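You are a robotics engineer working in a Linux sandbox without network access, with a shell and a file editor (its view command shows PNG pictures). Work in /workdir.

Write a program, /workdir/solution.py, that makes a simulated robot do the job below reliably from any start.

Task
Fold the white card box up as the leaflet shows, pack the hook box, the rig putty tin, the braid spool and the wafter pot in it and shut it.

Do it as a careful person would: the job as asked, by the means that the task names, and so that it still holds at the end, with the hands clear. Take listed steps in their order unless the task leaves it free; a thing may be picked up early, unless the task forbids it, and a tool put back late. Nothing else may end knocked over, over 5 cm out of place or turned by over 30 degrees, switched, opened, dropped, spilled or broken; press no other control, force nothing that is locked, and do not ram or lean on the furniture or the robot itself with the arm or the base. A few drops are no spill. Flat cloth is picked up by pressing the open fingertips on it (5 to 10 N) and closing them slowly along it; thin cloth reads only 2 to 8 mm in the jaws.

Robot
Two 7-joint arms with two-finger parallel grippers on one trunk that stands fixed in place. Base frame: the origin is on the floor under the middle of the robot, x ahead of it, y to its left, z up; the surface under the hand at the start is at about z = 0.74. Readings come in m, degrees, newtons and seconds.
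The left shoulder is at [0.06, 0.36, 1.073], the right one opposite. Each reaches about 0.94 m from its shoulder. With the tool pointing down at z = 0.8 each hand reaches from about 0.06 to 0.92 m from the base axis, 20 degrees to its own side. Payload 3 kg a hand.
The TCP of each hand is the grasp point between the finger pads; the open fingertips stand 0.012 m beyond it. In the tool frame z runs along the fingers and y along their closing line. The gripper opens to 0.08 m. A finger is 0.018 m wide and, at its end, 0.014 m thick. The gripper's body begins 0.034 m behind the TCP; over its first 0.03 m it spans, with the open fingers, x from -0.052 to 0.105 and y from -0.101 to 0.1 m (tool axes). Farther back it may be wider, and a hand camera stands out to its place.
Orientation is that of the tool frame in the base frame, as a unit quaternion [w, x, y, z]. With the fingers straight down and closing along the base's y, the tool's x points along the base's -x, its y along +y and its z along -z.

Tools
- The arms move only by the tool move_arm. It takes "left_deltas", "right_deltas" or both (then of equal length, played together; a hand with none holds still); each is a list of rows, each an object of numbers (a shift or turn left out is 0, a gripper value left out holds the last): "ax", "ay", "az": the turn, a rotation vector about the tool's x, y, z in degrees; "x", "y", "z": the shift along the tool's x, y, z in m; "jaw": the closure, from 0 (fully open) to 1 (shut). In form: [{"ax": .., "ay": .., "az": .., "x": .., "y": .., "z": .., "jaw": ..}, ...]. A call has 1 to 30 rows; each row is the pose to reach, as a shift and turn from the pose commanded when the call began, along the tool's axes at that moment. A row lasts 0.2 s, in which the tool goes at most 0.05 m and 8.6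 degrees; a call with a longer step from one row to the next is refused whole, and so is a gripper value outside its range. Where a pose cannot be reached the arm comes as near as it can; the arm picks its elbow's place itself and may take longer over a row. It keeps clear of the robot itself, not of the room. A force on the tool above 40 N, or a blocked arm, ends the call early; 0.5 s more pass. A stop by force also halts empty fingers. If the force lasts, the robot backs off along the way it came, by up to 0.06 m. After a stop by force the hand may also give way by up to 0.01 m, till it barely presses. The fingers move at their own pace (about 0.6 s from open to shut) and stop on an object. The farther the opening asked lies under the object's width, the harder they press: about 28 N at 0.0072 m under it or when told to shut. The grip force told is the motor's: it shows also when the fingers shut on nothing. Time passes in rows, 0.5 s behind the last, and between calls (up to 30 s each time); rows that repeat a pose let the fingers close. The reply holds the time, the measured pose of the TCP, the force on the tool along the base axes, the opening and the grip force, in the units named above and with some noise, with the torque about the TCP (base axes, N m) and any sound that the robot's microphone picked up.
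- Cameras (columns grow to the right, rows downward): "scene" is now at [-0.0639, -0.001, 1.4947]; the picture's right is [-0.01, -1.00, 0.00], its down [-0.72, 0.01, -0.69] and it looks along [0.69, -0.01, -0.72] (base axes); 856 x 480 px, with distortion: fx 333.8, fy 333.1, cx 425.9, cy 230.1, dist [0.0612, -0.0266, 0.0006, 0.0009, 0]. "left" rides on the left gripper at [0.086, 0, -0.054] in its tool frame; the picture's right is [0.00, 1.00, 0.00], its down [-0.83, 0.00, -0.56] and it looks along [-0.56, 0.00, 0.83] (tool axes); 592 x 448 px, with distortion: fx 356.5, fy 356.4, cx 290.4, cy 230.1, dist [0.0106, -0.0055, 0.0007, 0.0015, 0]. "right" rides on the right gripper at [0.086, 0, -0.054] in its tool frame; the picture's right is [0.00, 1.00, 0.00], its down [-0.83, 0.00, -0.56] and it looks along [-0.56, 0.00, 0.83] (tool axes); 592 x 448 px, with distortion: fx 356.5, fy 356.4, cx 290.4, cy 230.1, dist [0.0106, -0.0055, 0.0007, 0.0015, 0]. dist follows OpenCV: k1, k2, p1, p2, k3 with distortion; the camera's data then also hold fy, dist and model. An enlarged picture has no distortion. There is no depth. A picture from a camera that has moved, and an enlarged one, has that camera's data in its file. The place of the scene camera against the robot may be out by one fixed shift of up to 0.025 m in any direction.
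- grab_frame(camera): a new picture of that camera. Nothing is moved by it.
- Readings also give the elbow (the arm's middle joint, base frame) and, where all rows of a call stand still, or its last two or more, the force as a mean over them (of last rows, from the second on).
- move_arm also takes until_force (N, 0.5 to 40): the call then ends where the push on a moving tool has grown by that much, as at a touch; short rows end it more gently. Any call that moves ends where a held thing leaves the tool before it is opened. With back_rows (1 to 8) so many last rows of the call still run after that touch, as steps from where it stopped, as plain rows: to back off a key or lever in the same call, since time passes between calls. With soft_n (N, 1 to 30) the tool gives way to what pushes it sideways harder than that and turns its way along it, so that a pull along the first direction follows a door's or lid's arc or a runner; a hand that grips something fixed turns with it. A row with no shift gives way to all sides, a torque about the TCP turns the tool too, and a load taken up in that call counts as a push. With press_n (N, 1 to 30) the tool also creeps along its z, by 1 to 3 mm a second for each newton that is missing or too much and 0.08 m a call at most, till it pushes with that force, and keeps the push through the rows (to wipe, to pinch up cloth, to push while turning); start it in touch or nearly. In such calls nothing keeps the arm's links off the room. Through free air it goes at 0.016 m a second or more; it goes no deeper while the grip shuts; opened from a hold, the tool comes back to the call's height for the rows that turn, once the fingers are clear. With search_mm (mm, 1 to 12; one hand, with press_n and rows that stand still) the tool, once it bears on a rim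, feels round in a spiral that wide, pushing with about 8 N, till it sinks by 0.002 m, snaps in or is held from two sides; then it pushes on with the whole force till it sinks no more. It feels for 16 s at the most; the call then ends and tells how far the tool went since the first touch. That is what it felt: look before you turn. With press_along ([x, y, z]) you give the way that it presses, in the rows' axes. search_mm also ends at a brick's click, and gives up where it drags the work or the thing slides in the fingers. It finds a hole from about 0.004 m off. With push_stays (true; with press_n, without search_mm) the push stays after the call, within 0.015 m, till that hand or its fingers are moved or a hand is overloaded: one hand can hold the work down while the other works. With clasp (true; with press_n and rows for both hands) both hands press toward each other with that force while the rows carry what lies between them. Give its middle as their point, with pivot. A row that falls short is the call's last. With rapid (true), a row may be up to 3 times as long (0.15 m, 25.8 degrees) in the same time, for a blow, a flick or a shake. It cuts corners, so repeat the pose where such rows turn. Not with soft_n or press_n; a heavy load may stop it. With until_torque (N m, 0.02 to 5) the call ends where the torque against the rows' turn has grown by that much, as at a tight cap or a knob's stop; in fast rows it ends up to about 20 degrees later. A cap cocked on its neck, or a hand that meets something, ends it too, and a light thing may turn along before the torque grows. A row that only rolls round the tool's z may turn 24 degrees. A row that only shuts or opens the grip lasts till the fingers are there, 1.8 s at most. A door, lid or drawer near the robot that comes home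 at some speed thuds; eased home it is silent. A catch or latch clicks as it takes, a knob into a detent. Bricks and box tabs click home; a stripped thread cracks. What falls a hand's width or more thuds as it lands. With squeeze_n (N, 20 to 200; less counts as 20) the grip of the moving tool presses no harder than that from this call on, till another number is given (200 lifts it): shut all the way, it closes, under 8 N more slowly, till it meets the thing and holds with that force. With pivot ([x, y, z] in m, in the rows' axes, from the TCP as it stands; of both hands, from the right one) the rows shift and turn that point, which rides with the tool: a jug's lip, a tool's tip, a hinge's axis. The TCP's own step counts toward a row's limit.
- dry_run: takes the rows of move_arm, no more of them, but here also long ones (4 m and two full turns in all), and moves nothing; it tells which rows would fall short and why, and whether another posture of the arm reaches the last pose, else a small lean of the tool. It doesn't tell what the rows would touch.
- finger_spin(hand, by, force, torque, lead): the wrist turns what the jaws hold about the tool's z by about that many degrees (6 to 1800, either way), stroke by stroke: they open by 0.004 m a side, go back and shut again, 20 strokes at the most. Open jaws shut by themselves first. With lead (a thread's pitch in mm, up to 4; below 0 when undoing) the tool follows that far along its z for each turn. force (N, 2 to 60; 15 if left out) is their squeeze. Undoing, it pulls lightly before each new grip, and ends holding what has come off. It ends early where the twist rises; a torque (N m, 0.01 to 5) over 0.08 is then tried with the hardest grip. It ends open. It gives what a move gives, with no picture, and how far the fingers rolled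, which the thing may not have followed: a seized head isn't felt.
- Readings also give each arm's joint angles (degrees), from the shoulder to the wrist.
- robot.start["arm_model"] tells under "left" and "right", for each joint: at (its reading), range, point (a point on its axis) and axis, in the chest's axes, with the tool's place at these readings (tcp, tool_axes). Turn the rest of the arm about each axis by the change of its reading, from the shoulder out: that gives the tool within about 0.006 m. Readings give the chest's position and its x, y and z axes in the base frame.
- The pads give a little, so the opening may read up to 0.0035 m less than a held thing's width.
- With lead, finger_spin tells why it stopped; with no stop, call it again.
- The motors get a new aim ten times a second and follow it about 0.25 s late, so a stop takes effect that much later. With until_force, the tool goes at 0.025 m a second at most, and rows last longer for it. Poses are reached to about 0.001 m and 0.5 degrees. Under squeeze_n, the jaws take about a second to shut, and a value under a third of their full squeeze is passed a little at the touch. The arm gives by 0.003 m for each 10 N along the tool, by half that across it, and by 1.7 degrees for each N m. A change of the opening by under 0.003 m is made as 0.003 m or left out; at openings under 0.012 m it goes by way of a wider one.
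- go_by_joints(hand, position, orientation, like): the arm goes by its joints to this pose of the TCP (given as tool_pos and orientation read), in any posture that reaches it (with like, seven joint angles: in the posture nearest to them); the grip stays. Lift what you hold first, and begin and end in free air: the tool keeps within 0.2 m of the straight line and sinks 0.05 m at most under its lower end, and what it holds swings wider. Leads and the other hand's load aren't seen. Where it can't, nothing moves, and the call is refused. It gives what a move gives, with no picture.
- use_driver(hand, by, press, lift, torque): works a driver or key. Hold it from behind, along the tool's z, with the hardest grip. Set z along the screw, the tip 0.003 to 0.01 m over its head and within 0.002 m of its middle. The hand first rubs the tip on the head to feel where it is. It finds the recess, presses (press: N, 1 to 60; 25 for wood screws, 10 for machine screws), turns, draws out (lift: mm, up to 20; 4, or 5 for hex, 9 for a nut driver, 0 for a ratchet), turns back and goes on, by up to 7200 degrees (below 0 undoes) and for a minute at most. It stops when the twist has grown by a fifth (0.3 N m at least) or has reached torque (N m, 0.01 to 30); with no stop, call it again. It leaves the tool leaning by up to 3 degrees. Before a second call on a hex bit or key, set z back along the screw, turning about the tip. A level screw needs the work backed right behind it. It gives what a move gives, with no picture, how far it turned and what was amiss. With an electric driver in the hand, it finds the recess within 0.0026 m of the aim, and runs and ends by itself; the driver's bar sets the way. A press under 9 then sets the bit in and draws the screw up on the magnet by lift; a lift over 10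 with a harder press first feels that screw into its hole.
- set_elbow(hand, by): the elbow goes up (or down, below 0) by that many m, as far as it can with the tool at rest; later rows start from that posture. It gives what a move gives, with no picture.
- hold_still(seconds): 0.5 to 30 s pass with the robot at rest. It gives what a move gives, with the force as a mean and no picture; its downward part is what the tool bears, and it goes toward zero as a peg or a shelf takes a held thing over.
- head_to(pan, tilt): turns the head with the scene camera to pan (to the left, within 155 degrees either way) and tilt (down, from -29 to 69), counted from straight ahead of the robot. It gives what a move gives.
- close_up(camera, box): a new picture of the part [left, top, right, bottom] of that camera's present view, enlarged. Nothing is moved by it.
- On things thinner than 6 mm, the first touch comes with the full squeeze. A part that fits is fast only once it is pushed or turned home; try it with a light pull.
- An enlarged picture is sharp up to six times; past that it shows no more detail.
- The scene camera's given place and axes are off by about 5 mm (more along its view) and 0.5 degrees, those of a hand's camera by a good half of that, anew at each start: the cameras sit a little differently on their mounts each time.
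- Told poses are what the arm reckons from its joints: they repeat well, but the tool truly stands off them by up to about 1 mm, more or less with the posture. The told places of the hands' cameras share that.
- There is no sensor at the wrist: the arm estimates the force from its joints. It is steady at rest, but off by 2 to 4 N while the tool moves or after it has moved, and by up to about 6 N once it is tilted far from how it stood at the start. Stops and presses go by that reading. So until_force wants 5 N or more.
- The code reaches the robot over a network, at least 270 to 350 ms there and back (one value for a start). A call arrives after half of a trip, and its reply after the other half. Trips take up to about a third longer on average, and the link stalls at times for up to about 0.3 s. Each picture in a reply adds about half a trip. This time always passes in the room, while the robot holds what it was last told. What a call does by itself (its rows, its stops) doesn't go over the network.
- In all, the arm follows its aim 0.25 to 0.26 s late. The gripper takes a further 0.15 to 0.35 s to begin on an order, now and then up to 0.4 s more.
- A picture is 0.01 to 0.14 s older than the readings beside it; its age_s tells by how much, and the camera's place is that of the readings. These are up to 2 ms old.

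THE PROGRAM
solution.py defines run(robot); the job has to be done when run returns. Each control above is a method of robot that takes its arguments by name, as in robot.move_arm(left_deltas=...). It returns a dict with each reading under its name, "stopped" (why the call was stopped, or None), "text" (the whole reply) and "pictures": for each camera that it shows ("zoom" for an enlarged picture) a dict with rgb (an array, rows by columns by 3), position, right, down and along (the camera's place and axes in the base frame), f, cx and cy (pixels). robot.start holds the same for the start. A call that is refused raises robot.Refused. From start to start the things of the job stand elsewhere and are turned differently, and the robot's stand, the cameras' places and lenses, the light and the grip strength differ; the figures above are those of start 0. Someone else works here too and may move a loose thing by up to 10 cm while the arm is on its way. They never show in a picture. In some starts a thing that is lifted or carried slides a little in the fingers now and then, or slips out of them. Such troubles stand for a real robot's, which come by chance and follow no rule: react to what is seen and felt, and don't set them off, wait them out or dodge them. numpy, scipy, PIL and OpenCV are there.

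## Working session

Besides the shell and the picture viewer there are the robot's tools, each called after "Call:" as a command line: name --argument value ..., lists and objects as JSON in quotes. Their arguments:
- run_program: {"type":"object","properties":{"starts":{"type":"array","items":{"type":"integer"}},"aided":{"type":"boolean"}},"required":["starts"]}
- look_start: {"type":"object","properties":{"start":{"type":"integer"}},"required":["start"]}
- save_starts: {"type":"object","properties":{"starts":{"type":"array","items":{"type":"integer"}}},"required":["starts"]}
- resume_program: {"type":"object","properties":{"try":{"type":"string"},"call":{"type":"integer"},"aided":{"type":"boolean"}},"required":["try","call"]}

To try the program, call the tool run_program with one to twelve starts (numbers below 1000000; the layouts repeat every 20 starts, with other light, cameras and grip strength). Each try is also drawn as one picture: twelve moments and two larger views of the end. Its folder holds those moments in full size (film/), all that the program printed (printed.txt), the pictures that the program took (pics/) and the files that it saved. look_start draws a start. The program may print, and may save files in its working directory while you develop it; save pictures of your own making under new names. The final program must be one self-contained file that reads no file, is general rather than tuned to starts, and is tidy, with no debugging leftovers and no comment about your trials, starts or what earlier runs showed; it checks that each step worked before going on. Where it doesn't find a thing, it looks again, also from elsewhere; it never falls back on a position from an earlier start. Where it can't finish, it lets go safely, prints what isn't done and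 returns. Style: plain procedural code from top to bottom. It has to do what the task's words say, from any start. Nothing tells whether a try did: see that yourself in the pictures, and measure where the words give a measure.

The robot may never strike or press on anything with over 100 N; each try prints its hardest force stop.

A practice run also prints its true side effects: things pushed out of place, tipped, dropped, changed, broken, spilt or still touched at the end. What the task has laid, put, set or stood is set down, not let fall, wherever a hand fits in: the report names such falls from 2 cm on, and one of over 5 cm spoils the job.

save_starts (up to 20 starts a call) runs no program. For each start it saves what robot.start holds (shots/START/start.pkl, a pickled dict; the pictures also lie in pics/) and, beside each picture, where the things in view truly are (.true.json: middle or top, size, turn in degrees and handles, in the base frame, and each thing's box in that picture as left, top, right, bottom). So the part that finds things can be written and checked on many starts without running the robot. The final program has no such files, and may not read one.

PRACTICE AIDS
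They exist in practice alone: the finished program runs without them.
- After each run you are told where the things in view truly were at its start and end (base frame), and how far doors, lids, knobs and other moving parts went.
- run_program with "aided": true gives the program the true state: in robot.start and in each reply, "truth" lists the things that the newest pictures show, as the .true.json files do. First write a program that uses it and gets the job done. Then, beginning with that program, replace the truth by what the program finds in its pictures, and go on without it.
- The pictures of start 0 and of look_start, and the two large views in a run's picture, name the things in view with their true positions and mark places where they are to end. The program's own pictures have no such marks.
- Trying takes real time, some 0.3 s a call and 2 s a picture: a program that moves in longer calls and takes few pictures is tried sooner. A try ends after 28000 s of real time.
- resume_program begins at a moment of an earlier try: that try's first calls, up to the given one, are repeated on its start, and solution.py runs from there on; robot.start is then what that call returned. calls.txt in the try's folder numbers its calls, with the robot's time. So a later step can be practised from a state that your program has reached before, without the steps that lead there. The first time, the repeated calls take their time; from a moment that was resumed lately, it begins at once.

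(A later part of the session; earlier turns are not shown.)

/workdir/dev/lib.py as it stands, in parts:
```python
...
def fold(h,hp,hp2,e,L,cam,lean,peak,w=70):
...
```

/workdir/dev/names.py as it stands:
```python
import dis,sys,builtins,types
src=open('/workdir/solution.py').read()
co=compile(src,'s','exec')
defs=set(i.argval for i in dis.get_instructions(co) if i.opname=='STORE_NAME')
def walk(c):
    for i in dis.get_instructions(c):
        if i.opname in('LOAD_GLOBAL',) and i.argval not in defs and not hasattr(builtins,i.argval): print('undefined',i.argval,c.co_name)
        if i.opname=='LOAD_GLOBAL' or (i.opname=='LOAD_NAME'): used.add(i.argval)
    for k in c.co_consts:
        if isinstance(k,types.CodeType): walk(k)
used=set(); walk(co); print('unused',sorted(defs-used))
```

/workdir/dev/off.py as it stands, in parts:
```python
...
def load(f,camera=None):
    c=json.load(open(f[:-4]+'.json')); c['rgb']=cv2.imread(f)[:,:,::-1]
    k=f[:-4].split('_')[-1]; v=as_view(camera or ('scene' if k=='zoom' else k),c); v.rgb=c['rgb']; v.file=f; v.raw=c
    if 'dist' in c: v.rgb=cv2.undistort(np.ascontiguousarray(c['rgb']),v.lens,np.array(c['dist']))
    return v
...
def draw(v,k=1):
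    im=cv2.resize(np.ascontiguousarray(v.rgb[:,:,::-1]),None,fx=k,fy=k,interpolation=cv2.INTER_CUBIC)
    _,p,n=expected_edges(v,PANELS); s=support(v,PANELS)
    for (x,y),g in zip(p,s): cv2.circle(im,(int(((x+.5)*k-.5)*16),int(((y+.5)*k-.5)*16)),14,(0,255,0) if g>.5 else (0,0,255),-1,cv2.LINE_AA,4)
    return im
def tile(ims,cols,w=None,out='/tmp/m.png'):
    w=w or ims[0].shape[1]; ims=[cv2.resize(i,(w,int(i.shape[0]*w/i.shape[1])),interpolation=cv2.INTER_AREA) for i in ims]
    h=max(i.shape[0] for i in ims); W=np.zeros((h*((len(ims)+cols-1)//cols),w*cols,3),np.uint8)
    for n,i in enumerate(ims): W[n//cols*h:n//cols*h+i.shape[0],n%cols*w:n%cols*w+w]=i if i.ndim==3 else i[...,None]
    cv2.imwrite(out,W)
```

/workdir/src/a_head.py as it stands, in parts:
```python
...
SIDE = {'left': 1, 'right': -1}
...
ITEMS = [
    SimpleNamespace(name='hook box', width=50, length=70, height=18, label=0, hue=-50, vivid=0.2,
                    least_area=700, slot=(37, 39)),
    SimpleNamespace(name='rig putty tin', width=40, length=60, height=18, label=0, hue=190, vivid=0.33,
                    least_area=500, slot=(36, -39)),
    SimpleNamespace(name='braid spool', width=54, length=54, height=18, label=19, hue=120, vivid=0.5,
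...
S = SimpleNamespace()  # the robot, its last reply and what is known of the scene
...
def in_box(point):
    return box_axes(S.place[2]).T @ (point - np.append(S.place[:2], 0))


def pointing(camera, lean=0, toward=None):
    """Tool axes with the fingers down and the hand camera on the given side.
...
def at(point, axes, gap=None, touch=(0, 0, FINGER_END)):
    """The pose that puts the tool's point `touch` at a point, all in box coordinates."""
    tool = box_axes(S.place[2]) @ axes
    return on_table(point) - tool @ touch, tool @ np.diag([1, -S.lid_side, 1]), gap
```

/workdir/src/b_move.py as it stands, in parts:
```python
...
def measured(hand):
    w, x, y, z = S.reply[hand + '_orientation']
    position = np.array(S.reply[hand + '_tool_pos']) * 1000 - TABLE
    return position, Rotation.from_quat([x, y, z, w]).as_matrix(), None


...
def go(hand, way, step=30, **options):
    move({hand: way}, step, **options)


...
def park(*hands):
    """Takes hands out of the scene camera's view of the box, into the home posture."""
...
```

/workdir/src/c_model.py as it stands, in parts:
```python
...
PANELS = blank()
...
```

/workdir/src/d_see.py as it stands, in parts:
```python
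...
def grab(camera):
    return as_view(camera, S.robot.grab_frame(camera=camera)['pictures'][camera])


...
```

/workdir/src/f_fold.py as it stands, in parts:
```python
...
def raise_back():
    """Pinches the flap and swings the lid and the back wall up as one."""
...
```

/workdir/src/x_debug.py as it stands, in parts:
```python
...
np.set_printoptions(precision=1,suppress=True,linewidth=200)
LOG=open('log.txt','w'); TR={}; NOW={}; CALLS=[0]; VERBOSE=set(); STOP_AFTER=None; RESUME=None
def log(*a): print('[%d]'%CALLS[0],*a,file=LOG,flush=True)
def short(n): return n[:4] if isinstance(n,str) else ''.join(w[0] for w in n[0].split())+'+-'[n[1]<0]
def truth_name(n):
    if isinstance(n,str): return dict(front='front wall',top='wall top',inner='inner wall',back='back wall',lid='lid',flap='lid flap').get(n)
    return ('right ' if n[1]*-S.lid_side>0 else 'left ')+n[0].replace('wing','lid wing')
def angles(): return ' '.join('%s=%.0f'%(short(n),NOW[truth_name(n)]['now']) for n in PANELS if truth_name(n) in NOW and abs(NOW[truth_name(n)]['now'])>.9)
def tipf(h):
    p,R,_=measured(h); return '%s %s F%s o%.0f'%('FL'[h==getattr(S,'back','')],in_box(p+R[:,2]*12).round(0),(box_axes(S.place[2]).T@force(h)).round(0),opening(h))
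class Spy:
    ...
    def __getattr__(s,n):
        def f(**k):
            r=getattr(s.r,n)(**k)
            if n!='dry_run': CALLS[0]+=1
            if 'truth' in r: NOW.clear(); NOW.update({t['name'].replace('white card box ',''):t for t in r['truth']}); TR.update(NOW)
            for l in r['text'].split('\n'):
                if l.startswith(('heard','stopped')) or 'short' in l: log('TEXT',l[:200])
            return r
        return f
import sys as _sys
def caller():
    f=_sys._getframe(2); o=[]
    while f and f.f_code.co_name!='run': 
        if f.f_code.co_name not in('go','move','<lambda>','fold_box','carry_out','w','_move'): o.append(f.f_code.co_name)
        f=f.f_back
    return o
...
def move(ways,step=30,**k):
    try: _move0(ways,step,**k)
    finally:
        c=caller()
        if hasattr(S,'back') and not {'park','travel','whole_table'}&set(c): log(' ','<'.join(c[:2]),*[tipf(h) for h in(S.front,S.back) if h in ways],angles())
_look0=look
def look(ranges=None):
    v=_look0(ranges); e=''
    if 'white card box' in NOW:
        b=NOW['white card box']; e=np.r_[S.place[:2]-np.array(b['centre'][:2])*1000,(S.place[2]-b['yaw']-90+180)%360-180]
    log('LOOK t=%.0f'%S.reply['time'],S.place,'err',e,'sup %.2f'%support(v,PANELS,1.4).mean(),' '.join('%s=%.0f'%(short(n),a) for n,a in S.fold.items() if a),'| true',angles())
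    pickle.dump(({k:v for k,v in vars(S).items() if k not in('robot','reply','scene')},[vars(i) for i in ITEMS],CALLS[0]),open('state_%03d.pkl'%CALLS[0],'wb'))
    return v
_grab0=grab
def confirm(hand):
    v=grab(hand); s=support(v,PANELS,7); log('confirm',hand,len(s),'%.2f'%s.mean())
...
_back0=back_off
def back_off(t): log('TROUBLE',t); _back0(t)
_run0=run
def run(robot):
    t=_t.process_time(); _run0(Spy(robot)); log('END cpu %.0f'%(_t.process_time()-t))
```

```bash
cd /workdir/dev; cat e20.py; grep -n "def hold" -A14 lib.py; cat e28.py | head -40; ls /workdir/runs/064_start0/film; cat ../runs/064_start0/calls.txt | sed -n 156,166p
```

```text
def main(robot):
    init(robot); zoom(); locate(); HIDE.update(('lbe','rbe'))
    hold('L',(0,200),V,depth=8)
    e=-V; w=52; M,off=outer(e,U,0,w); u=0
    def P(v,z,j=None): return at((u,-91.5+v,z),M,off,j)
    def p0(th): c,s=cs(th); return P(-101*c-1.5*s,1.5+101*s-1.5*c)
    def p1(f):
        c,s=cs(f); cv=np.interp(f,(25,65),(1.8,-3)); return P(cv+48*s-1.5*c,54.5+48*c+1.5*s)
    def p2(f):
        c,s=cs(f); return P(13.3+3.9+27.8*c+1.5*s+f/30,54.5-27.8*s+1.5*c)
    travel(F=P(-85,72,jaw(w)),z=120)
    go('F',[p0(t) for t in range(45,91,5)],step=8); s1('up','F',off)
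    for f in range(10,91,10):
        go('F',[p1(f-5),p1(f)],step=5); s1(f,'F',off)
    for f in range(10,71,10):
        go('F',[p2(f-5),p2(f)],step=3); s1(90+f,'F',off)
    zoom((0,-80,40),0.3); snap('F')
    for k in (40,30,24,20,16,12,8,0):
        c=16.8-k/2 if k>=30 else 3.45
        go('F',[at((u,-91.5+c,27),M,jaw=jaw(k))]*3); sh(k)
    zoom((0,-80,40),0.3); snap('F')
    go('F',[at((u,-88,27),M,jaw=jaw(30))]*4); sh('open'); lift('F',60); park('F','L'); zoom((0,-40,40),0.35); sh(''); locate()
125:def hold(h,p,cam,jaw=0,depth=9,z=110,lean=0):
126-    M=ori(cam,cam,lean); p=np.array([p[0],p[1],3.]); off=low(M)
127-    travel(**{h:at(p+8*Z,M,off,jaw=jaw)},z=z); go(h,[at(p,M,off),at(p+depth*down(h,p),M,off)],step=3); s1('hold',h,off)
128-def lift(h,d=25):
129-    p,R=S[H(h)]; go(h,[(p+Z*d/1000,R)])
130-def outer(e,cam,lean=15,w=14):
131-    M=ori(cam,cam,lean); return M,low(M,e,13.3+w/2)
132-def bite(h,hp,e,L,cam,a,b,pre=8,lean=15,dth=6):
133-    M,off=outer(e,cam,lean); hp=np.array([hp[0],hp[1],0.]); zb=-0.5 if a==0 else 1.5; c0,s0=cs(a)
134-    if a==0:
135-        way=[at(hp+e*(L+5)+z*Z,M,off) for z in(3,1.8,0.9,0.2,zb)]
136-        way+=[at(hp+e*(L-d)+zb*Z,M,off) for d in np.arange(-3.7,pre,1.3)]
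137-    else: way=[at(hp+e*(L*c0-d)+zb*Z,M,off) for d in(-8,-4,0,pre/2)]
138-    way+=[at(hp+e*(L*c0-pre)+zb*Z,M,off)]
139-    for th in np.linspace(a,b,int(round((b-a)/dth))+1)[1:]:

def main(robot):
    init(robot); zoom(); locate(); HIDE.update(('fw','lfe','rfe','iw','wt'))
    hold('F',(0,195),-V,depth=11,lean=20)
    crack('L',(-38,317.5),V,45,-U,z=80); M,off=outer(V,-U)
    go('L',[at((-38,315+55,5),M,off)]); bend('L',(-38,315),V,45,-U,0,110); wait(5); sh('held'); bend('L',(-38,315),V,45,-U,110,45)
    park('F','L'); zoom((0,120,20),0.55); locate(); sh('done')
    tow(0.50,0.0); park('F'); zoom(); locate()
    top_hold(); lid_lift(); lift('F',40); travel(L=at((0,380,250),ori(V),jaw=0),z=250); park('F','L'); zoom((0,50,100),0.6); locate(); sh('back wall')
00_0s.png
01_33s.png
02_71s.png
03_104s.png
04_156s.png
05_224s.png
06_348s.png
07_485s.png
08_634s.png
09_746s.png
10_875s.png
11_1011s.png
156 359.9 s move_arm
157 361.1 s move_arm
158 361.4 s grab_frame
159 363.6 s move_arm
160 365.8 s move_arm
161 369.4 s move_arm
162 372.5 s move_arm
163 376.4 s move_arm
164 378.6 s move_arm
165 380.2 s move_arm
166 382.0 s move_arm
```

```bash
cd /workdir; cat > dev/show.py <<'E'
# show.py run call [k]: draws the model of the state at that look on its picture
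exec(open('/workdir/dev/off.py').read())
def state(run,call):
    s,items,_=pickle.load(open(glob.glob('/workdir/runs/%s/state_%03d.pkl'%(run,call))[0],'rb')); vars(S).update(s)
    for i,d in zip(ITEMS,items): vars(i).update(d)
def pic(run,call): return load(glob.glob('/workdir/runs/%s/pics/%03d_*.png'%(run,call))[0])
if __name__=='__main__':
    ims=[]
    for c in sys.argv[2:]:
        state(sys.argv[1],int(c)); ims.append(draw(pic(sys.argv[1],int(c)),1))
    tile(ims,2,800)
E
python3 dev/show.py 064_start0 188 229 292 356
```

```text
Traceback (most recent call last):
  File "/workdir/dev/show.py", line 10, in <module>
    state(sys.argv[1],int(c)); ims.append(draw(pic(sys.argv[1],int(c)),1))
                                               ~~~^^^^^^^^^^^^^^^^^^^^
  File "/workdir/dev/show.py", line 6, in pic
    def pic(run,call): return load(glob.glob('/workdir/runs/%s/pics/%03d_*.png'%(run,call))[0])
                                   ~~~~~~~~~~~~~~~~~~~~~~~~~~~~~~~~~~~~~~~~~~~~~~~~~~~~~~~~^^^
IndexError: list index out of range
```

View /tmp/m.png

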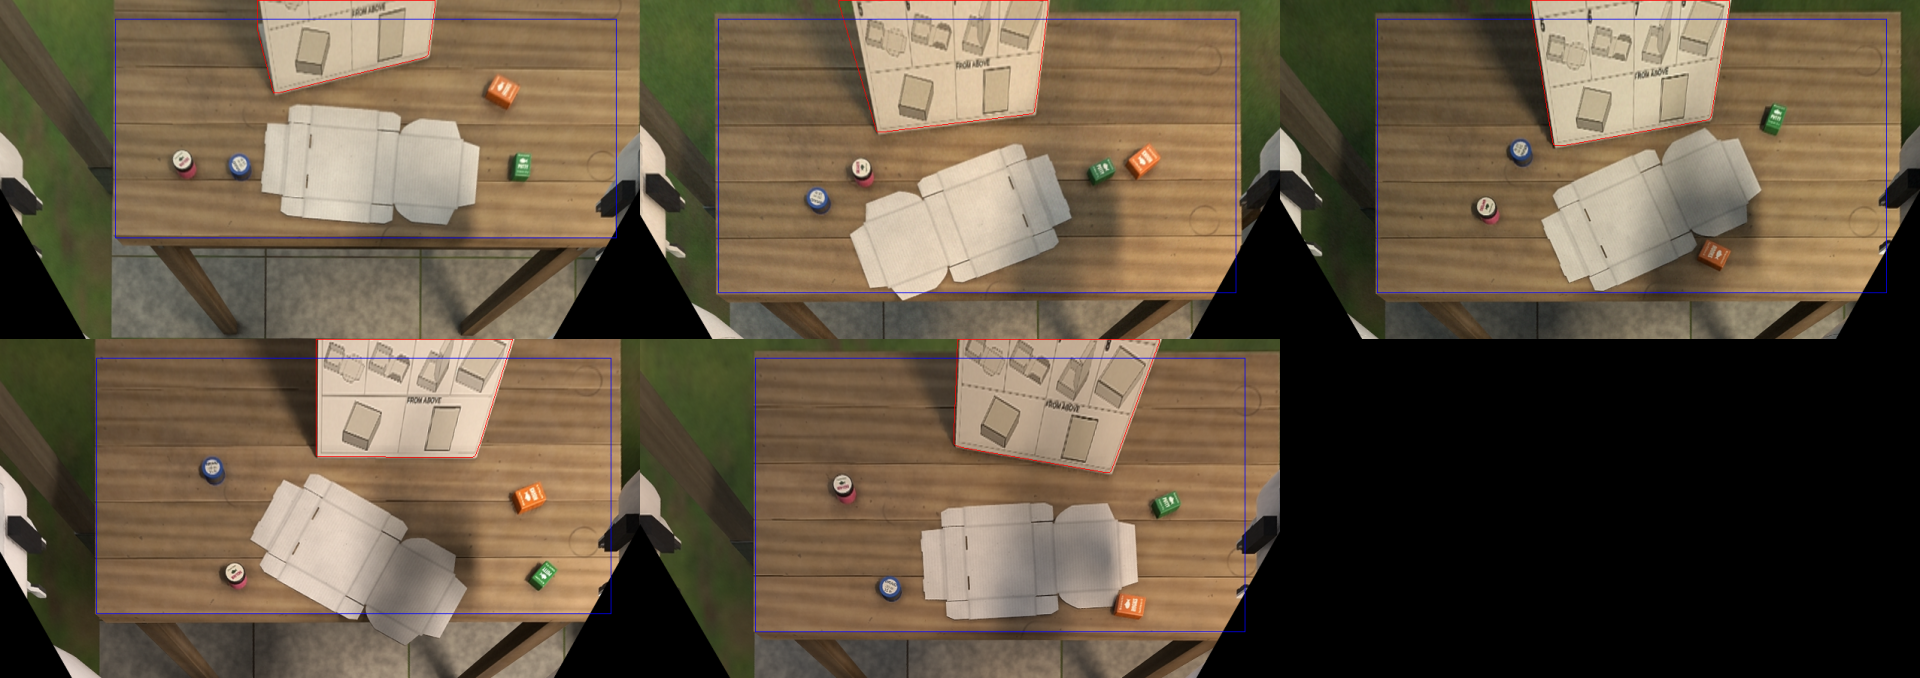

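```bash
cd /workdir/runs/064_start0; ls pics/*.png | xargs -n1 basename | tr '\n' ' '; echo; grep -E "close_up|grab" calls.txt | cut -d' ' -f1,4 | tr '\n' ';' | cut -c1-900; cd /workdir/dev; cat e18.py e19.py 2>/dev/null | head -60
```

```text
000_left.png 000_right.png 000_scene.png 008_scene.png 010_zoom.png 014_zoom.png 018_left.png 019_right.png 023_left.png 024_right.png 031_left.png 047_zoom.png 048_zoom.png 052_left.png 061_zoom.png 062_zoom.png 064_zoom.png 067_left.png 078_zoom.png 081_left.png 090_zoom.png 094_right.png 113_zoom.png 116_right.png 134_zoom.png 137_right.png 163_zoom.png 167_left.png 192_zoom.png 195_right.png 208_zoom.png 212_right.png 229_zoom.png 232_right.png 273_zoom.png 277_left.png 286_zoom.png 289_left.png 306_zoom.png 309_left.png 324_zoom.png 328_left.png 342_zoom.png 345_left.png 355_zoom.png 359_left.png 377_zoom.png 378_zoom.png 379_zoom.png 380_zoom.png 381_zoom.png 384_right.png 391_zoom.png 394_right.png 409_zoom.png 412_right.png 417_zoom.png 424_left.png 427_left.png 432_right.png 445_zoom.png 448_right.png 460_zoom.png 464_right.png 478_zoom.png 
6 grab_frame;8 close_up;11 close_up;14 grab_frame;15 grab_frame;18 grab_frame;19 grab_frame;24 grab_frame;37 close_up;38 close_up;41 grab_frame;48 close_up;49 close_up;50 close_up;53 grab_frame;61 close_up;64 grab_frame;71 close_up;74 grab_frame;88 close_up;91 grab_frame;105 close_up;108 grab_frame;130 close_up;133 grab_frame;155 close_up;158 grab_frame;170 close_up;173 grab_frame;188 close_up;191 grab_frame;229 close_up;232 grab_frame;241 close_up;244 grab_frame;259 close_up;262 grab_frame;276 close_up;279 grab_frame;292 close_up;295 grab_frame;305 close_up;308 grab_frame;325 close_up;326 close_up;327 close_up;328 close_up;329 close_up;332 grab_frame;339 close_up;342 grab_frame;356 close_up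;359 grab_frame;363 close_up;370 grab_frame;373 grab_frame;378 grab_frame;390 close_up;393 grab_frame;405 close_up;408 grab_frame;422 close_up;

def main(robot):
    init(robot)
    drag(0.46,-0.01); park('F','L'); zoom(); locate()
    for su in(1,-1): side(su); park('F','L'); zoom(); locate()
    hold('L',(0,200),V,depth=8)
    for su in(1,-1): ear('F',su,-1)
    park('F','L'); zoom(); locate()
    hold('F',(0,-150),-V,depth=8)
    for su in(1,-1): ear('L',su,1)
    park('F','L'); zoom(); locate(); sh('back ears'); HIDE.update(('lbe','rbe'))
    front_up(); park('F','L'); zoom(); locate(); sh('front')

def main(robot):
    init(robot); zoom(); locate(); HIDE.update(('lbe','rbe'))
    hold('L',(0,200),V,depth=8)
    e=-V; w=52; M,off=outer(e,U,0,w); u=0
    def P(v,z,j=None): return at((u,-91.5+v,z),M,off,j)
    travel(F=P(-95,70,jaw(w)),z=120)
    for v,z in ROLL[3:]:
        go('F',[P(v,z)],step=5); s1((v,z),'F',off)
        if (v,z) in((46,62),(48,22)): zoom((0,-80,40),0.3); snap('F')
    for k in (46,40,34,28,22,16,12,8,0):
        c=3.45+(8.7-3.45)*max(k-10,0)/42
        go('F',[at((u,-91.5+c,22),M,jaw=jaw(k))]*3); sh(k)
    zoom((0,-80,40),0.3); snap('F')
    go('F',[at((u,-88,22),M,jaw=jaw(30))]*4); sh('open'); lift('F',60); park('F','L'); zoom((0,-40,40),0.35); sh(''); locate()
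```

```bash
cd /workdir; cat > dev/show.py <<'E'
# show.py run call...: draws the model of the last state up to that call on that call's picture
exec(open('/workdir/dev/off.py').read())
def state(run,call):
    fs=[f for f in sorted(glob.glob('/workdir/runs/%s/state_*.pkl'%run)) if int(f[-7:-4])<=call]
    s,items,_=pickle.load(open(fs[-1],'rb')); vars(S).update(s)
    for i,d in zip(ITEMS,items): vars(i).update(d)
def piclist(run):
    calls=[int(l.split()[0]) for l in open('/workdir/runs/%s/calls.txt'%run) if 'close_up' in l or 'grab_frame' in l]
    fs=[f for f in sorted(glob.glob('/workdir/runs/%s/pics/*.png'%run),key=lambda f:int(os.path.basename(f).split('_')[0])) if int(os.path.basename(f).split('_')[0])>0]
    return dict(zip(calls[::-1],fs[::-1]))
def pic(run,call): return load(piclist(run)[call])
if __name__=='__main__':
    ims=[]
    for c in sys.argv[2:]:
        state(sys.argv[1],int(c)); ims.append(draw(pic(sys.argv[1],int(c)),1))
    tile(ims,2,800)
E
python3 dev/show.py 064_start0 188 229 292 356; grep -n "def front_up" -A14 dev/lib.py; grep -n "def top_hold" -A22 dev/lib.py
```

```text
188:def front_up():
189-    hold('L',(0,35),V,depth=8,lean=15)
190-    e=-V; hp=np.array([0,-91.5,0]); L=112; M,off=outer(e,U,0); pre=8
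191-    travel(F=at(hp+e*(L+7)+6*Z,M,off,jaw(14))); zoom((0,-180,0),0.25); locate()
192-    go('F',[at(hp+e*(L+5)-0.5*Z,M,off),at(hp+e*(L-pre)-0.5*Z,M,off)],step=1.3); s1('in','F',off)
193-    go('F',[at(hp+e*(L*cs(th)[0]-pre)+(L*cs(th)[1]-0.5)*Z,M,off) for th in range(3,46,3)],step=7); s1('top','F',off)
194-    wait(3)
195-    go('F',[at(hp+e*90+55*Z,M,off),at(hp+e*120+20*Z,M,off)],step=8); s1('rel','F',off)
196-    go('F',[at((0,-91.5+v,z),M,off) for v,z in ROLL[:8]],step=6); wait(5); s1('up','F',off)
197-    go('F',[at((0,-91.5+v,z),M,off) for v,z in ROLL[7:2:-1]+((-110,70),)],step=12); s1('rel','F',off)
198-def slide(x,y,h='L',p=(0,200),cam=U):
199-    M=ori(cam); q=np.array([*p,3.-7])
200-    travel(**{h:at(q+15*Z,M,jaw=0)}); go(h,[at(q,M)],step=3); s1('press',h)
201-    c0,v0=S['c'].copy(),S['B'][:,1].copy(); c1=np.array([x,y*-np.sign(v0[1]),0.74]); v1=V*np.sign(v0[1]); w=[]
202-    for t in np.linspace(0,1,int(np.linalg.norm(c1-c0)/0.008)+4)[1:]:
272:def top_hold(v=-90,depth=4,lean=30,w=40):
273-    M=ori(-V,-V,lean); off=low(M); p=np.array([0,v,56.])
274-    travel(F=at(p+12*Z,M,off,jaw=jaw(w)),z=110); go('F',[at(p+2*Z,M,off),at(p-depth*Z,M,off)],step=3); s1('top hold','F',off)
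275-def lid_lift(top=85,alpha=68):
276-    hinge=np.array([0,91.5,1.5]); M0=ori(U,V,90-alpha); d=-M0[:,2]
277-    def P(b,j=None,r=21,short=0):
278-        R=rot(U,b); return at(hinge+R@(V*(226-short)+d*r),R@M0,jaw=j)
279-    travel(L=P(0,jaw(40),60),z=90); go('L',[P(0)],step=8); go('L',[P(0,1)]*6); sh('flap')
280-    for a,b in((0,20),(20,55),(55,top)):
281-        go('L',[P(t,short=min(t/10,1)) for t in np.linspace(a,b,11)[1:]]); sh(b)
282-    print(S['r'][H('L')+'_joint angles'])
283-    wait(4); rest=top*0.4
284-    go('L',[P(t) for t in np.linspace(top,rest,10)[1:]]+[P(rest,jaw(40))]*5+[P(rest,r=70)]); sh('rel')
285-def square(beta,r,j=None,out=0):
286-    c,s=cs(beta); b=min(beta,90); A=np.array([0,91.5+53.1*cs(b)[0],1.5+53.1*cs(b)[1]]); n=np.array([0,s,-c]); d=np.array([0,c,s])
287-    P=A+d*r+n*(1.5+out)
288-    g=min(np.interp(beta,(15,35),(35,45)),np.degrees(np.arccos(np.clip((93.5-P[1])/80,-1,1))))
289-    M=ori(U,V,g); k=-np.sign(M[1,1])
290-    return at(P,M,min(((0,k*40,12),(0,k*53.3,12)),key=lambda o:n@M@o),j)
291-def reach(beta): return np.interp(beta,(45,100,135),(158,150,66))
292-def sweep(a,b,dt=3): go('L',[square(t,reach(t)) for t in np.linspace(a,b,int(abs(b-a)/dt)+2)]); sh('lid %d'%b)
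293-def tuck_pt(beta,alpha,j=None,h=30):
294-    c,s=cs(beta); c2,s2=cs(beta+alpha); M=ori(-V,-V,40)
```

View /tmp/m.png

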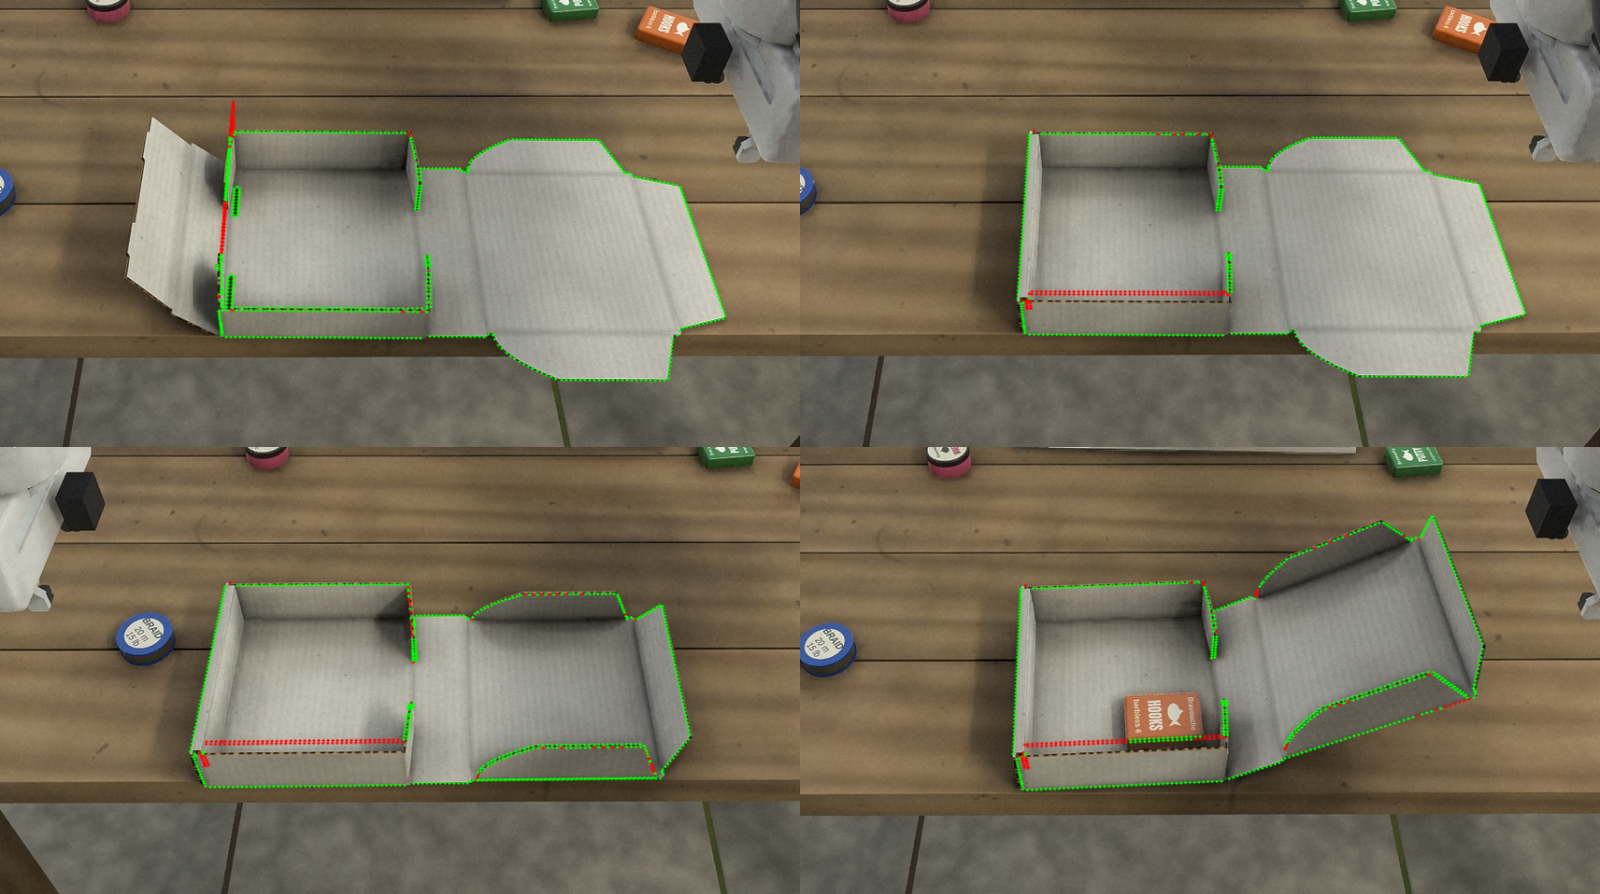

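```bash
cd /workdir/src; python3 - <<'E'
s=open('x_debug.py').read()
s=s.replace("""def tipf(h):""","""def boxerr():
    if 'white card box' not in NOW: return ''
    b=NOW['white card box']; d=in_box(np.array(b['centre'])*1000)[:2]; a=(b['yaw']+90-S.place[2]+180)%360-180
    return 'box[%.0f %.0f %.0f]'%(*d,a) if abs(d).max()>2.5 or abs(a)>1.2 else ''
STATES={}
def note():
    STATES[CALLS[0]]=pickle.dumps(({k:v for k,v in vars(S).items() if k not in('robot','reply','scene')},[vars(i) for i in ITEMS]))
def dump(): pickle.dump(STATES,open('states.pkl','wb'))
def tipf(h):""")
s=s.replace("""        c=caller()
""","""        c=caller(); note()
""").replace("if h in ways],angles())","if h in ways or S.aim[h][0][2]<80],boxerr(),angles())")
s=s.replace("""    pickle.dump(({k:v for k,v in vars(S).items() if k not in('robot','reply','scene')},[vars(i) for i in ITEMS],CALLS[0]),open('state_%03d.pkl'%CALLS[0],'wb'))
""","    note(); dump()\n")
s=s.replace("""    t=_t.process_time(); _run0(Spy(robot)); log('END cpu %.0f'%(_t.process_time()-t))""","""    t=_t.process_time()
    try:
        if RESUME:
            import base64; CALLS[0]=RESUME[0]; st,items=pickle.loads(base64.b64decode(RESUME[1])); vars(S).update(st)
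            for i,d in zip(ITEMS,items): vars(i).update(d)
            S.robot=Spy(robot); S.reply=robot.start; S.scene=grab('scene'); main()
        else: _run0(Spy(robot))
    finally: dump(); log('END cpu %.0f'%(_t.process_time()-t))
""")
s=s.replace("def angles(): return ' '.join('%s=%.0f'%(short(n),NOW[truth_name(n)]['now']) for n in PANELS if truth_name(n) in NOW and abs(NOW[truth_name(n)]['now'])>.9)",
"""LAST={}
def angles(every=False):
    o=[]
    for n in PANELS:
        if truth_name(n) in NOW:
            a=NOW[truth_name(n)]['now']
            if abs(a-LAST.get(n,0))>1.4 or every and abs(a)>.9: o.append('%s=%.0f'%(short(n),a)); LAST[n]=a
    return ' '.join(o)""")
s=s.replace("""' '.join('%s=%.0f'%(short(n),a) for n,a in S.fold.items() if a),'| true',angles())""","""' '.join('%s=%.0f'%(short(n),a)+('(%.0f!)'%NOW[truth_name(n)]['now'] if truth_name(n) in NOW and abs(NOW[truth_name(n)]['now']-a)>3 else '') for n,a in S.fold.items() if a or truth_name(n) in NOW and abs(NOW[truth_name(n)]['now'])>3))""")
s=s.replace("log('TEXT',l[:200])","log('TEXT',l[:110])").replace("log('TROUBLE',t)","log('TROUBLE',str(t)[:80])")
open('x_debug.py','w').write(s)
E
cat > res.py <<'E'
# res.py run call script.py : solution.py that resumes with the state at that call
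import sys,pickle,base64,os,glob
run,call=sys.argv[1],int(sys.argv[2]); d='/workdir/runs/%s/'%run
if os.path.exists(d+'states.pkl'):
    st=pickle.load(open(d+'states.pkl','rb')); k=max(c for c in st if c<=call); b=st[k]
else:
    k=call; b=pickle.dumps(pickle.load(open(d+'state_%03d.pkl'%call,'rb'))[:2])
print('state of call',k)
src=''.join(open('/workdir/src/'+f+'.py').read() for f in 'a_head b_move c_model d_see e_items f_fold g_run x_debug'.split())
src+='\nRESUME=(%d,%r)\n'%(call,base64.b64encode(b).decode())+sys.stdin.read()
compile(src,'s','exec'); open('/workdir/solution.py','w').write(src)
E
cat > all.sh <<'E'
#!/bin/bash
cd /workdir/src; ./mk.sh a_head.py b_move.py c_model.py d_see.py e_items.py f_fold.py g_run.py "$@"; python3 ../dev/names.py
E
chmod +x all.sh
python3 res.py 064_start0 305 <<'E'
def main():
    S.fold['side',1]=90
    raise_back(); park(); log('parked',boxerr())
E
python3 - <<'E'
import json,glob
for f in sorted(glob.glob('/workdir/shots/*/pics/000_scene.true.json'))[:20]:
    t=json.load(open(f)); t=t if isinstance(t,list) else t.get('things',t)
    print([x['centre'][2] for x in t if x['name']=='white card box'],end=' ')
E
```

```text
state of call 305
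[0.741] [0.742] [0.741] [0.741] [0.741] [0.741] [0.741] [0.741] [0.741] [0.741] [0.741] [0.741] [0.741] [0.741] [0.741] [0.741] [0.741] [0.741] [0.741] [0.741] 
```

Call:
resume_program --try "064_start0" --call 305 --aided true

```text
start 0: the program ran to its end; ended at 791 s after 20 calls; force stops 3, the hardest at 54 N; side effects: none; picture: runs/065_start0/film.png
truly, at the start (base frame, m): white card box middle [0.614, 0.031, 0.741], turned 167.0 degrees; hook box middle [0.766, -0.426, 0.749], turned 150.0 degrees; white card box inside top [0.614, 0.029, 0.743], turned 167.0 degrees; rig putty tin middle [0.815, -0.316, 0.749], turned 7.0 degrees; braid spool middle [0.492, 0.287, 0.749], turned -140.0 degrees; wafter pot middle [0.818, 0.241, 0.753], turned 23.0 degrees; white card box right front ear middle [0.521, 0.173, 0.741], turned to -0.0 degrees (shut 90.0, open 0.0); white card box right side middle [0.494, 0.059, 0.741], turned to 0.0 degrees (shut 90.0, open 0.0); white card box wall top middle [0.648, 0.175, 0.741], turned to -0.0 degrees (shut 90.0, open 0.0); white card box front wall middle [0.641, 0.146, 0.741], turned to -0.0 degrees (shut 90.0, open 0.0); white card box inner wall middle [0.655, 0.204, 0.741], turned to -0.0 degrees (shut 90.0, open 0.0); white card box left lid wing middle [0.67, -0.223, 0.741], turned to 0.0 degrees (shut 90.0, open 0.0); white card box lid middle [0.561, -0.194, 0.741], turned to 0.0 degrees (shut 90.0, open 0.0); white card box lid flap middle [0.536, -0.3, 0.741], turned to 0.0 degrees (shut 90.0, open 0.0); white card box left back ear middle [0.707, -0.112, 0.741], turned to 0.0 degrees (shut 90.0, open 0.0); white card box back wall middle [0.587, -0.084, 0.741], turned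 to -0.0 degrees (shut 90.0, open 0.0)
truly, at the end (base frame, m): white card box middle [0.475, 0.031, 0.741], turned -177.0 degrees; hook box middle [0.766, -0.426, 0.749], turned 150.0 degrees; white card box inside top [0.475, 0.03, 0.743], turned -177.0 degrees; rig putty tin middle [0.815, -0.316, 0.749], turned 7.0 degrees; braid spool middle [0.526, 0.322, 0.749], turned -140.0 degrees; wafter pot middle [0.818, 0.241, 0.753], turned 23.0 degrees; white card box lid flap middle [0.49, -0.259, 0.871], turned to 62.0 degrees (shut 90.0, open 0.0); white card box lid middle [0.486, -0.183, 0.808], turned to -0.9 degrees (shut 90.0, open 0.0); white card box left lid wing middle [0.577, -0.171, 0.828], turned to 93.4 degrees (shut 90.0, open 0.0); white card box right lid wing middle [0.396, -0.181, 0.828], turned to 95.3 degrees (shut 90.0, open 0.0); white card box wall top middle [0.471, 0.12, 0.795], turned to 89.1 degrees (shut 90.0, open 0.0); white card box front wall middle [0.47, 0.123, 0.768], turned to 89.5 degrees (shut 90.0, open 0.0); white card box inner wall middle [0.471, 0.116, 0.769], turned to 90.1 degrees (shut 90.0, open 0.0); white card box back wall middle [0.481, -0.083, 0.754], turned to 28.9 degrees (shut 90.0, open 0.0); white card box left back ear middle [0.547, -0.056, 0.768], turned to 85.3 degrees (shut 90.0, open 0.0); white card box right back ear middle [0.412, -0.062, 0.768], turned to 85.7 degrees (shut 90.0, open 0.0)
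truly, parts that move: white card box right front ear turns from 90 (shut) to 0 (open) degrees: -0 at the start, -48.4 to 146.4 on the way, 89.6 at the end; white card box right side turns from 90 (shut) to 0 (open) degrees: 0 at the start, 0 to 151.9 on the way, 89.2 at the end; white card box wall top turns from 90 (shut) to 0 (open) degrees: -0 at the start, -0.1 to 89.2 on the way, 89.1 at the end; white card box front wall turns from 90 (shut) to 0 (open) degrees: -0 at the start, -1.2 to 91.7 on the way, 89.5 at the end; white card box inner wall turns from 90 (shut) to 0 (open) degrees: -0 at the start, -0 to 109.6 on the way, 90.1 at the end; white card box left lid wing turns from 90 (shut) to 0 (open) degrees: 0 at the start, 0 to 158.2 on the way, 93.4 at the end; white card box lid turns from 90 (shut) to 0 (open) degrees: 0 at the start, -0.9 to 12.2 on the way, -0.9 at the end; white card box lid flap turns from 90 (shut) to 0 (open) degrees: 0 at the start, 0 to 106.8 on the way, 62 at the end
```

```bash
cd /workdir/runs; cat $(ls -d */ | tail -1)log.txt | cut -c1-170
```

```text
[309] confirm left 363 0.85
[310]   press_front_wall<raise_back F [  0. -83.  72.] F[-1.  1. -0.] o40  fron=90 top=89 inne=90 flap=62 s+=89 be+=85 s-=90 be-=85 w-=94
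[311]   press_front_wall<raise_back F [ -0. -82.  60.] F[ 0.  1. 10.] o40  
[314]   raise_back<main F [ -0. -82.  60.] F[ 1.  0. 10.] o40 L [ -0. 326.  21.] F[-0.  2. -1.] o40  w+=95
[315]   set_gap<raise_back F [ -0. -82.  60.] F[ 0.  0. 10.] o40 L [  0. 326.  21.] F[-0.  1. -1.] o3  flap=66
[316]   raise_back<main F [ -0. -82.  60.] F[ 0.  1. 10.] o40 L [  0.  93. 237.] F[ 1.  4. -0.] o3  back=76 lid=12 flap=63
[318]   raise_back<main F [ -0. -82.  60.] F[ 1.  0. 10.] o40 L [  0. 275. 149.] F[-2.  2. -1.] o3  lid=0 flap=66
[319]   set_gap<raise_back F [ -0. -82.  60.] F[ 1.  1. 10.] o40 L [  1. 275. 149.] F[-0.  2. -1.] o40  flap=62
[320]   raise_back<main F [ -0. -82.  60.] F[ 2.  0. 10.] o40 L [  1. 267. 197.] F[-0.  2. -0.] o40  
[321]   raise_back<main F [  0. -83.  96.] F[ 0. -1. -1.] o40  
[325] parked box[15 -31 3]
[325] END cpu 0
```

```bash
cd /workdir/src; python3 - <<'E'
s=open('x_debug.py').read()
s=s.replace("""            for l in r['text'].split('\\n'):""","""            if 'truth' in r:
                for nm in ['white card box']+[i.name for i in ITEMS]:
                    if nm in NOW:
                        p=np.array(NOW[nm]['centre'])*1000
                        if nm in POS and np.linalg.norm(p-POS[nm])>6 and not {'glide','set_down','put_in','put_aside'}&set(caller()): log('MOVED',nm,(p-POS[nm]).round(0),'in',n,caller()[:3])
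                        POS[nm]=p
            if n=='go_by_joints' and JOINTS: log('joints',k['hand'],np.array(S.reply[k['hand']+'_joint angles']))
            for l in r['text'].split('\\n'):""")
s=s.replace("VERBOSE=set(); STOP_AFTER=None;","POS={}; JOINTS=False;").replace("_grab0=grab\n","")
open('x_debug.py','w').write(s)
E
python3 res.py 065_start0 321 <<'E'
def main():
    global JOINTS; JOINTS=True
    park(); log('parked',boxerr())
E
cat /workdir/dev/fake.py | head -60; cat /workdir/dev/kin.py | head -70
```

```text
state of call 321
import sys; sys.path.insert(0,'/workdir/dev')
import kin,numpy as np
from scipy.spatial.transform import Rotation as Rot
class Fake:
    def __init__(s,ql,qr):
        s.q=dict(left=np.array(ql,float),right=np.array(qr,float)); s.cmd={h:kin.fk(h,s.q[h])[2:] for h in s.q}; s.reset()
    def reset(s): s.g=(999,); s.err=0; s.marg=(999,)
    def rep(s):
        r=dict(stopped=None,text='time',time=0)
        for h in s.q:
            t,T=kin.fk(h,s.q[h])[2:]; x=Rot.from_matrix(T).as_quat(); r[h+'_tool_pos']=t; r[h+'_orientation']=[x[3],*x[:3]]
            r[h+'_wrist_force']=[0,0,0]; r[h+'_opening']=0; r[h+'_joint angles']=s.q[h]
        return r
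    def hold_still(s,**k): return s.rep()
    def move_arm(s,**k):
        hs=[h for h in s.q if h+'_deltas' in k]; st=dict(s.cmd); n=len(k[hs[0]+'_deltas'])
        for i in range(n):
            for h in hs:
                p0,R0=st[h]; w=k[h+'_deltas'][i]
                s.cmd[h]=(p0+R0@[w['x'],w['y'],w['z']],R0@Rot.from_rotvec([w['ax'],w['ay'],w['az']],degrees=True).as_matrix())
                s.q[h],e=kin.step(h,s.q[h],*s.cmd[h]); s.err=max(s.err,e)
                lo,hi=np.array(kin.M[h]['range']).T; m=np.minimum(s.q[h]-lo,hi-s.q[h]); s.marg=min(s.marg,(round(m.min()),h[0],int(m.argmin())+1))
            if i%3==0 or i==n-1: s.g=min(s.g,kin.gap(s.q['left'],s.q['right']))
        return s.rep()
def mirror(q): return np.array(q)
def home(p,az,q1):
    R=Rot.from_euler('z',az+180,degrees=True).as_matrix()@np.diag([-1.,1,-1])
    def f(q):
        _,_,t,T=kin.fk('left',q); return np.r_[(t-p)*1000,Rot.from_matrix(T.T@R).as_rotvec()*300,q[0]-q1]
    return kin.least_squares(f,[q1,20,-q1,140,-10,40,-60]).x
def swivel(P):
    a=P[5]-P[0]; a/=np.linalg.norm(a); up=np.array([0,0,1])-a*a[2]; up/=np.linalg.norm(up); e=P[3]-P[0]
    return np.degrees(np.arctan2(e@np.cross(up,a),e@up))
def home(p,az,sw):
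    R=Rot.from_euler('z',az+180,degrees=True).as_matrix()@np.diag([-1.,1,-1])
    def f(q):
        P,_,t,T=kin.fk('left',q); return np.r_[(t-p)*1000,Rot.from_matrix(T.T@R).as_rotvec()*300,swivel(P)-sw]
    return kin.least_squares(f,[-50,30,60,140,-30,40,-60]).x
import pickle,numpy as np
from scipy.spatial.transform import Rotation as Rot
from scipy.optimize import least_squares
M=pickle.load(open('/workdir/shots/0/start.pkl','rb'))['arm_model']; CH=np.array([0,0,1.073])
def fk(h,q):
    m=M[h]; R=np.eye(3); t=np.zeros(3); P=[];A=[]
    for a,p,d in zip(np.array(m['axis']),np.array(m['point']),np.radians(np.array(q)-m['at'])):
        P.append(R@p+t+CH); A.append(R@a); r=Rot.from_rotvec(a/np.linalg.norm(a)*d).as_matrix(); t=t+R@(p-r@p); R=R@r
    return np.array(P),np.array(A),R@m['tcp']+t+CH,R@np.array(m['tool_axes']).T
def ik(h,p,R,q0=None):
    m=M[h]; lo,hi=np.array(m['range']).T; best=None
    for j7 in ((-150,-50,50) if q0 is None else (q0[6],)):
        s=np.array([*(m['at'] if q0 is None else q0)[:6],j7],float)
        def f(q):
            _,_,t,T=fk(h,q); return np.r_[(t-p)*1000,Rot.from_matrix(T.T@R).as_rotvec()*300,q[2]*0.01,q[4]*0.002]
        r=least_squares(f,np.clip(s,lo+1,hi-1),bounds=(lo,hi))
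        if best is None or r.cost<best.cost: best=r
    return best.x,np.linalg.norm(best.fun[:6])
def spheres(h,q):
    P,A,t,T=fk(h,q); w=P[5]; f=(w-P[3]); j6=A[5]*(-1 if h=='left' else 1); fa=A[4]*np.sign(A[4]@f); out=[]
    for s in np.linspace(0,0.14,8): out.append(('bridge',w+j6*(0.083-0.1*s)-fa*s,0.047-0.1*s))
    for s in np.linspace(0.2,0.36,6): out.append(('fore',w-fa*s,0.06))
    out.append(('j6',w,0.05))
    for s in np.linspace(0.10,0.245,7): out.append(('j7',t-T[:,2]*s,0.046))
    out.append(('j67',(w+t-T[:,2]*0.207)/2,0.05))
    for y in np.linspace(-0.075,0.075,7):
        for z in(0.06,0.08): out.append(('hand',t-T[:,2]*z+T[:,1]*y,0.028))
    out.append(('cam',t-T[:,2]*0.062+T[:,0]*0.085,0.028)); out.append(('mx',t-T[:,2]*0.052-T[:,0]*0.036,0.02))
    return out
def gap(ql,qr):
    a,b=spheres('left',ql),spheres('right',qr)
    d=np.linalg.norm(np.array([x[1] for x in a])[:,None]-np.array([x[1] for x in b]),axis=2)-np.add.outer([x[2] for x in a],[x[2] for x in b])
    i,j=np.unravel_index(d.argmin(),d.shape); return (round(d[i,j]*1000),a[i][0],b[j][0])
if __name__=='__main__':
    np.set_printoptions(precision=3,suppress=True)
    ql=[24.1,38.7,20.2,123.8,26.3,6.9,-76.3]; qr=[-20.9,32.2,58.4,158.0,49.1,-11.7,-109.4]
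    for h,q in(('left',ql),('right',qr)):
        P,A,t,T=fk(h,q); print(t,P[3],P[5],A[5]); print(ik(h,t,T))
    print(gap(ql,qr))
def step(h,q,p,R,lam=0.02,W=np.ones(7)):
    lo,hi=np.array(M[h]['range']).T; q=np.array(q,float)
    for it in range(30):
        P,A,t,T=fk(h,q); e=np.r_[p-t,0.3*Rot.from_matrix(R@T.T).as_rotvec()]
        if np.linalg.norm(e)<2e-4: break
        J=np.vstack([np.cross(A,t-P).T,0.3*A.T])*W
        for k in range(3):
            d=np.degrees(W*(J.T@np.linalg.solve(J@J.T+lam**2*np.eye(6),e)))
            bad=((q>=hi-1e-6)&(d>0))|((q<=lo+1e-6)&(d<0))
            if not bad.any(): break
            J[:,bad]=0
        q=np.clip(q+d,lo,hi)
    return q,np.linalg.norm(e)
```

Call:
resume_program --try "065_start0" --call 321 --aided true

```text
start 0: the program ran to its end; ended at 792 s after 5 calls; force stops 0; side effects: none; picture: runs/066_start0/film.png
truly, at the start (base frame, m): white card box middle [0.614, 0.031, 0.741], turned 167.0 degrees; hook box middle [0.766, -0.426, 0.749], turned 150.0 degrees; white card box inside top [0.614, 0.029, 0.743], turned 167.0 degrees; rig putty tin middle [0.815, -0.316, 0.749], turned 7.0 degrees; braid spool middle [0.492, 0.287, 0.749], turned -140.0 degrees; wafter pot middle [0.818, 0.241, 0.753], turned 23.0 degrees; white card box right front ear middle [0.521, 0.173, 0.741], turned to -0.0 degrees (shut 90.0, open 0.0); white card box right side middle [0.494, 0.059, 0.741], turned to 0.0 degrees (shut 90.0, open 0.0); white card box wall top middle [0.648, 0.175, 0.741], turned to -0.0 degrees (shut 90.0, open 0.0); white card box front wall middle [0.641, 0.146, 0.741], turned to -0.0 degrees (shut 90.0, open 0.0); white card box inner wall middle [0.655, 0.204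, 0.741], turned to -0.0 degrees (shut 90.0, open 0.0); white card box left lid wing middle [0.67, -0.223, 0.741], turned to 0.0 degrees (shut 90.0, open 0.0); white card box lid middle [0.561, -0.194, 0.741], turned to 0.0 degrees (shut 90.0, open 0.0); white card box lid flap middle [0.536, -0.3, 0.741], turned to 0.0 degrees (shut 90.0, open 0.0); white card box left back ear middle [0.707, -0.112, 0.741], turned to 0.0 degrees (shut 90.0, open 0.0); white card box back wall middle [0.587, -0.084, 0.741], turned to -0.0 degrees (shut 90.0, open 0.0)
truly, at the end (base frame, m): white card box middle [0.491, 0.004, 0.741], turned -180.0 degrees; hook box middle [0.766, -0.426, 0.749], turned 150.0 degrees; white card box inside top [0.491, 0.002, 0.743], turned -180.0 degrees; rig putty tin middle [0.815, -0.316, 0.749], turned 7.0 degrees; braid spool middle [0.526, 0.322, 0.749], turned -140.0 degrees; wafter pot middle [0.818, 0.241, 0.753], turned 23.0 degrees; white card box lid flap middle [0.491, -0.287, 0.87], turned to 62.0 degrees (shut 90.0, open 0.0); white card box lid middle [0.491, -0.211, 0.807], turned to -1.0 degrees (shut 90.0, open 0.0); white card box left lid wing middle [0.582, -0.204, 0.827], turned to 93.5 degrees (shut 90.0, open 0.0); white card box right lid wing middle [0.401, -0.204, 0.827], turned to 95.3 degrees (shut 90.0, open 0.0); white card box wall top middle [0.491, 0.092, 0.795], turned to 89.1 degrees (shut 90.0, open 0.0); white card box back wall middle [0.491, -0.111, 0.754], turned to 28.7 degrees (shut 90.0, open 0.0); white card box front wall middle [0.491, 0.096, 0.768], turned to 89.5 degrees (shut 90.0, open 0.0); white card box inner wall middle [0.491, 0.089, 0.769], turned to 90.1 degrees (shut 90.0, open 0.0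); white card box left back ear middle [0.558, -0.087, 0.768], turned to 85.4 degrees (shut 90.0, open 0.0); white card box right back ear middle [0.423, -0.087, 0.768], turned to 85.7 degrees (shut 90.0, open 0.0)
truly, parts that move: white card box right front ear turns from 90 (shut) to 0 (open) degrees: -0 at the start, -0 to -0 on the way, -0 at the end; white card box right side turns from 90 (shut) to 0 (open) degrees: 0 at the start, 0 to 89.2 on the way, 89.2 at the end; white card box wall top turns from 90 (shut) to 0 (open) degrees: -0 at the start, -0 to 89.1 on the way, 89.1 at the end; white card box front wall turns from 90 (shut) to 0 (open) degrees: -0 at the start, -0 to 89.5 on the way, 89.5 at the end; white card box inner wall turns from 90 (shut) to 0 (open) degrees: -0 at the start, -0 to 90.1 on the way, 90.1 at the end; white card box left lid wing turns from 90 (shut) to 0 (open) degrees: 0 at the start, 0 to 93.5 on the way, 93.5 at the end; white card box lid turns from 90 (shut) to 0 (open) degrees: 0 at the start, -1 to 12.2 on the way, -1 at the end; white card box lid flap turns from 90 (shut) to 0 (open) degrees: 0 at the start, 0 to 65.8 on the way, 62 at the end
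```

```bash
cd /workdir/runs; cat $(ls -d */ | tail -1)log.txt | cut -c1-170
```

```text
[325] joints left [-92.2  47.9  89.1 143.6 -62.5  56.8 -47.2]
[326] joints right [-32.1  -0.6  32.1 148.6   1.   32.  -90.9]
[326] parked box[-0 -4 -0]
[326] END cpu 0
```

```bash
cd /workdir/src; sed -i 's/k=call; b=pickle.dumps(pickle.load(open(d+.state_%03d.pkl.%call/k=max(int(f[-7:-4]) for f in glob.glob(d+"state_*.pkl") if int(f[-7:-4])<=call); b=pickle.dumps(pickle.load(open(d+"state_%03d.pkl"%k/' res.py; python3 res.py 064_start0 203 <<'E'
def main():
    S.aim={h:measured(h) for h in SIDE}; axes=pointing(U); S.clicks=0
    def astride(v,z,gap):
        try: go(S.front,[at((0,v,z),axes,gap)]*3,3)
        except Trouble: pass
    for seq in ([(20,16),(20,0),(14,0),(8,0),(3,0),(3,16),(14,16)],[(2,16),(15,16),(15,0),(8,0),(2,0),(2,16),(14,16)]):
        for z,gap in seq: astride(-88,z,gap)
        if S.clicks: break
E
```

```text
state of call 188
```

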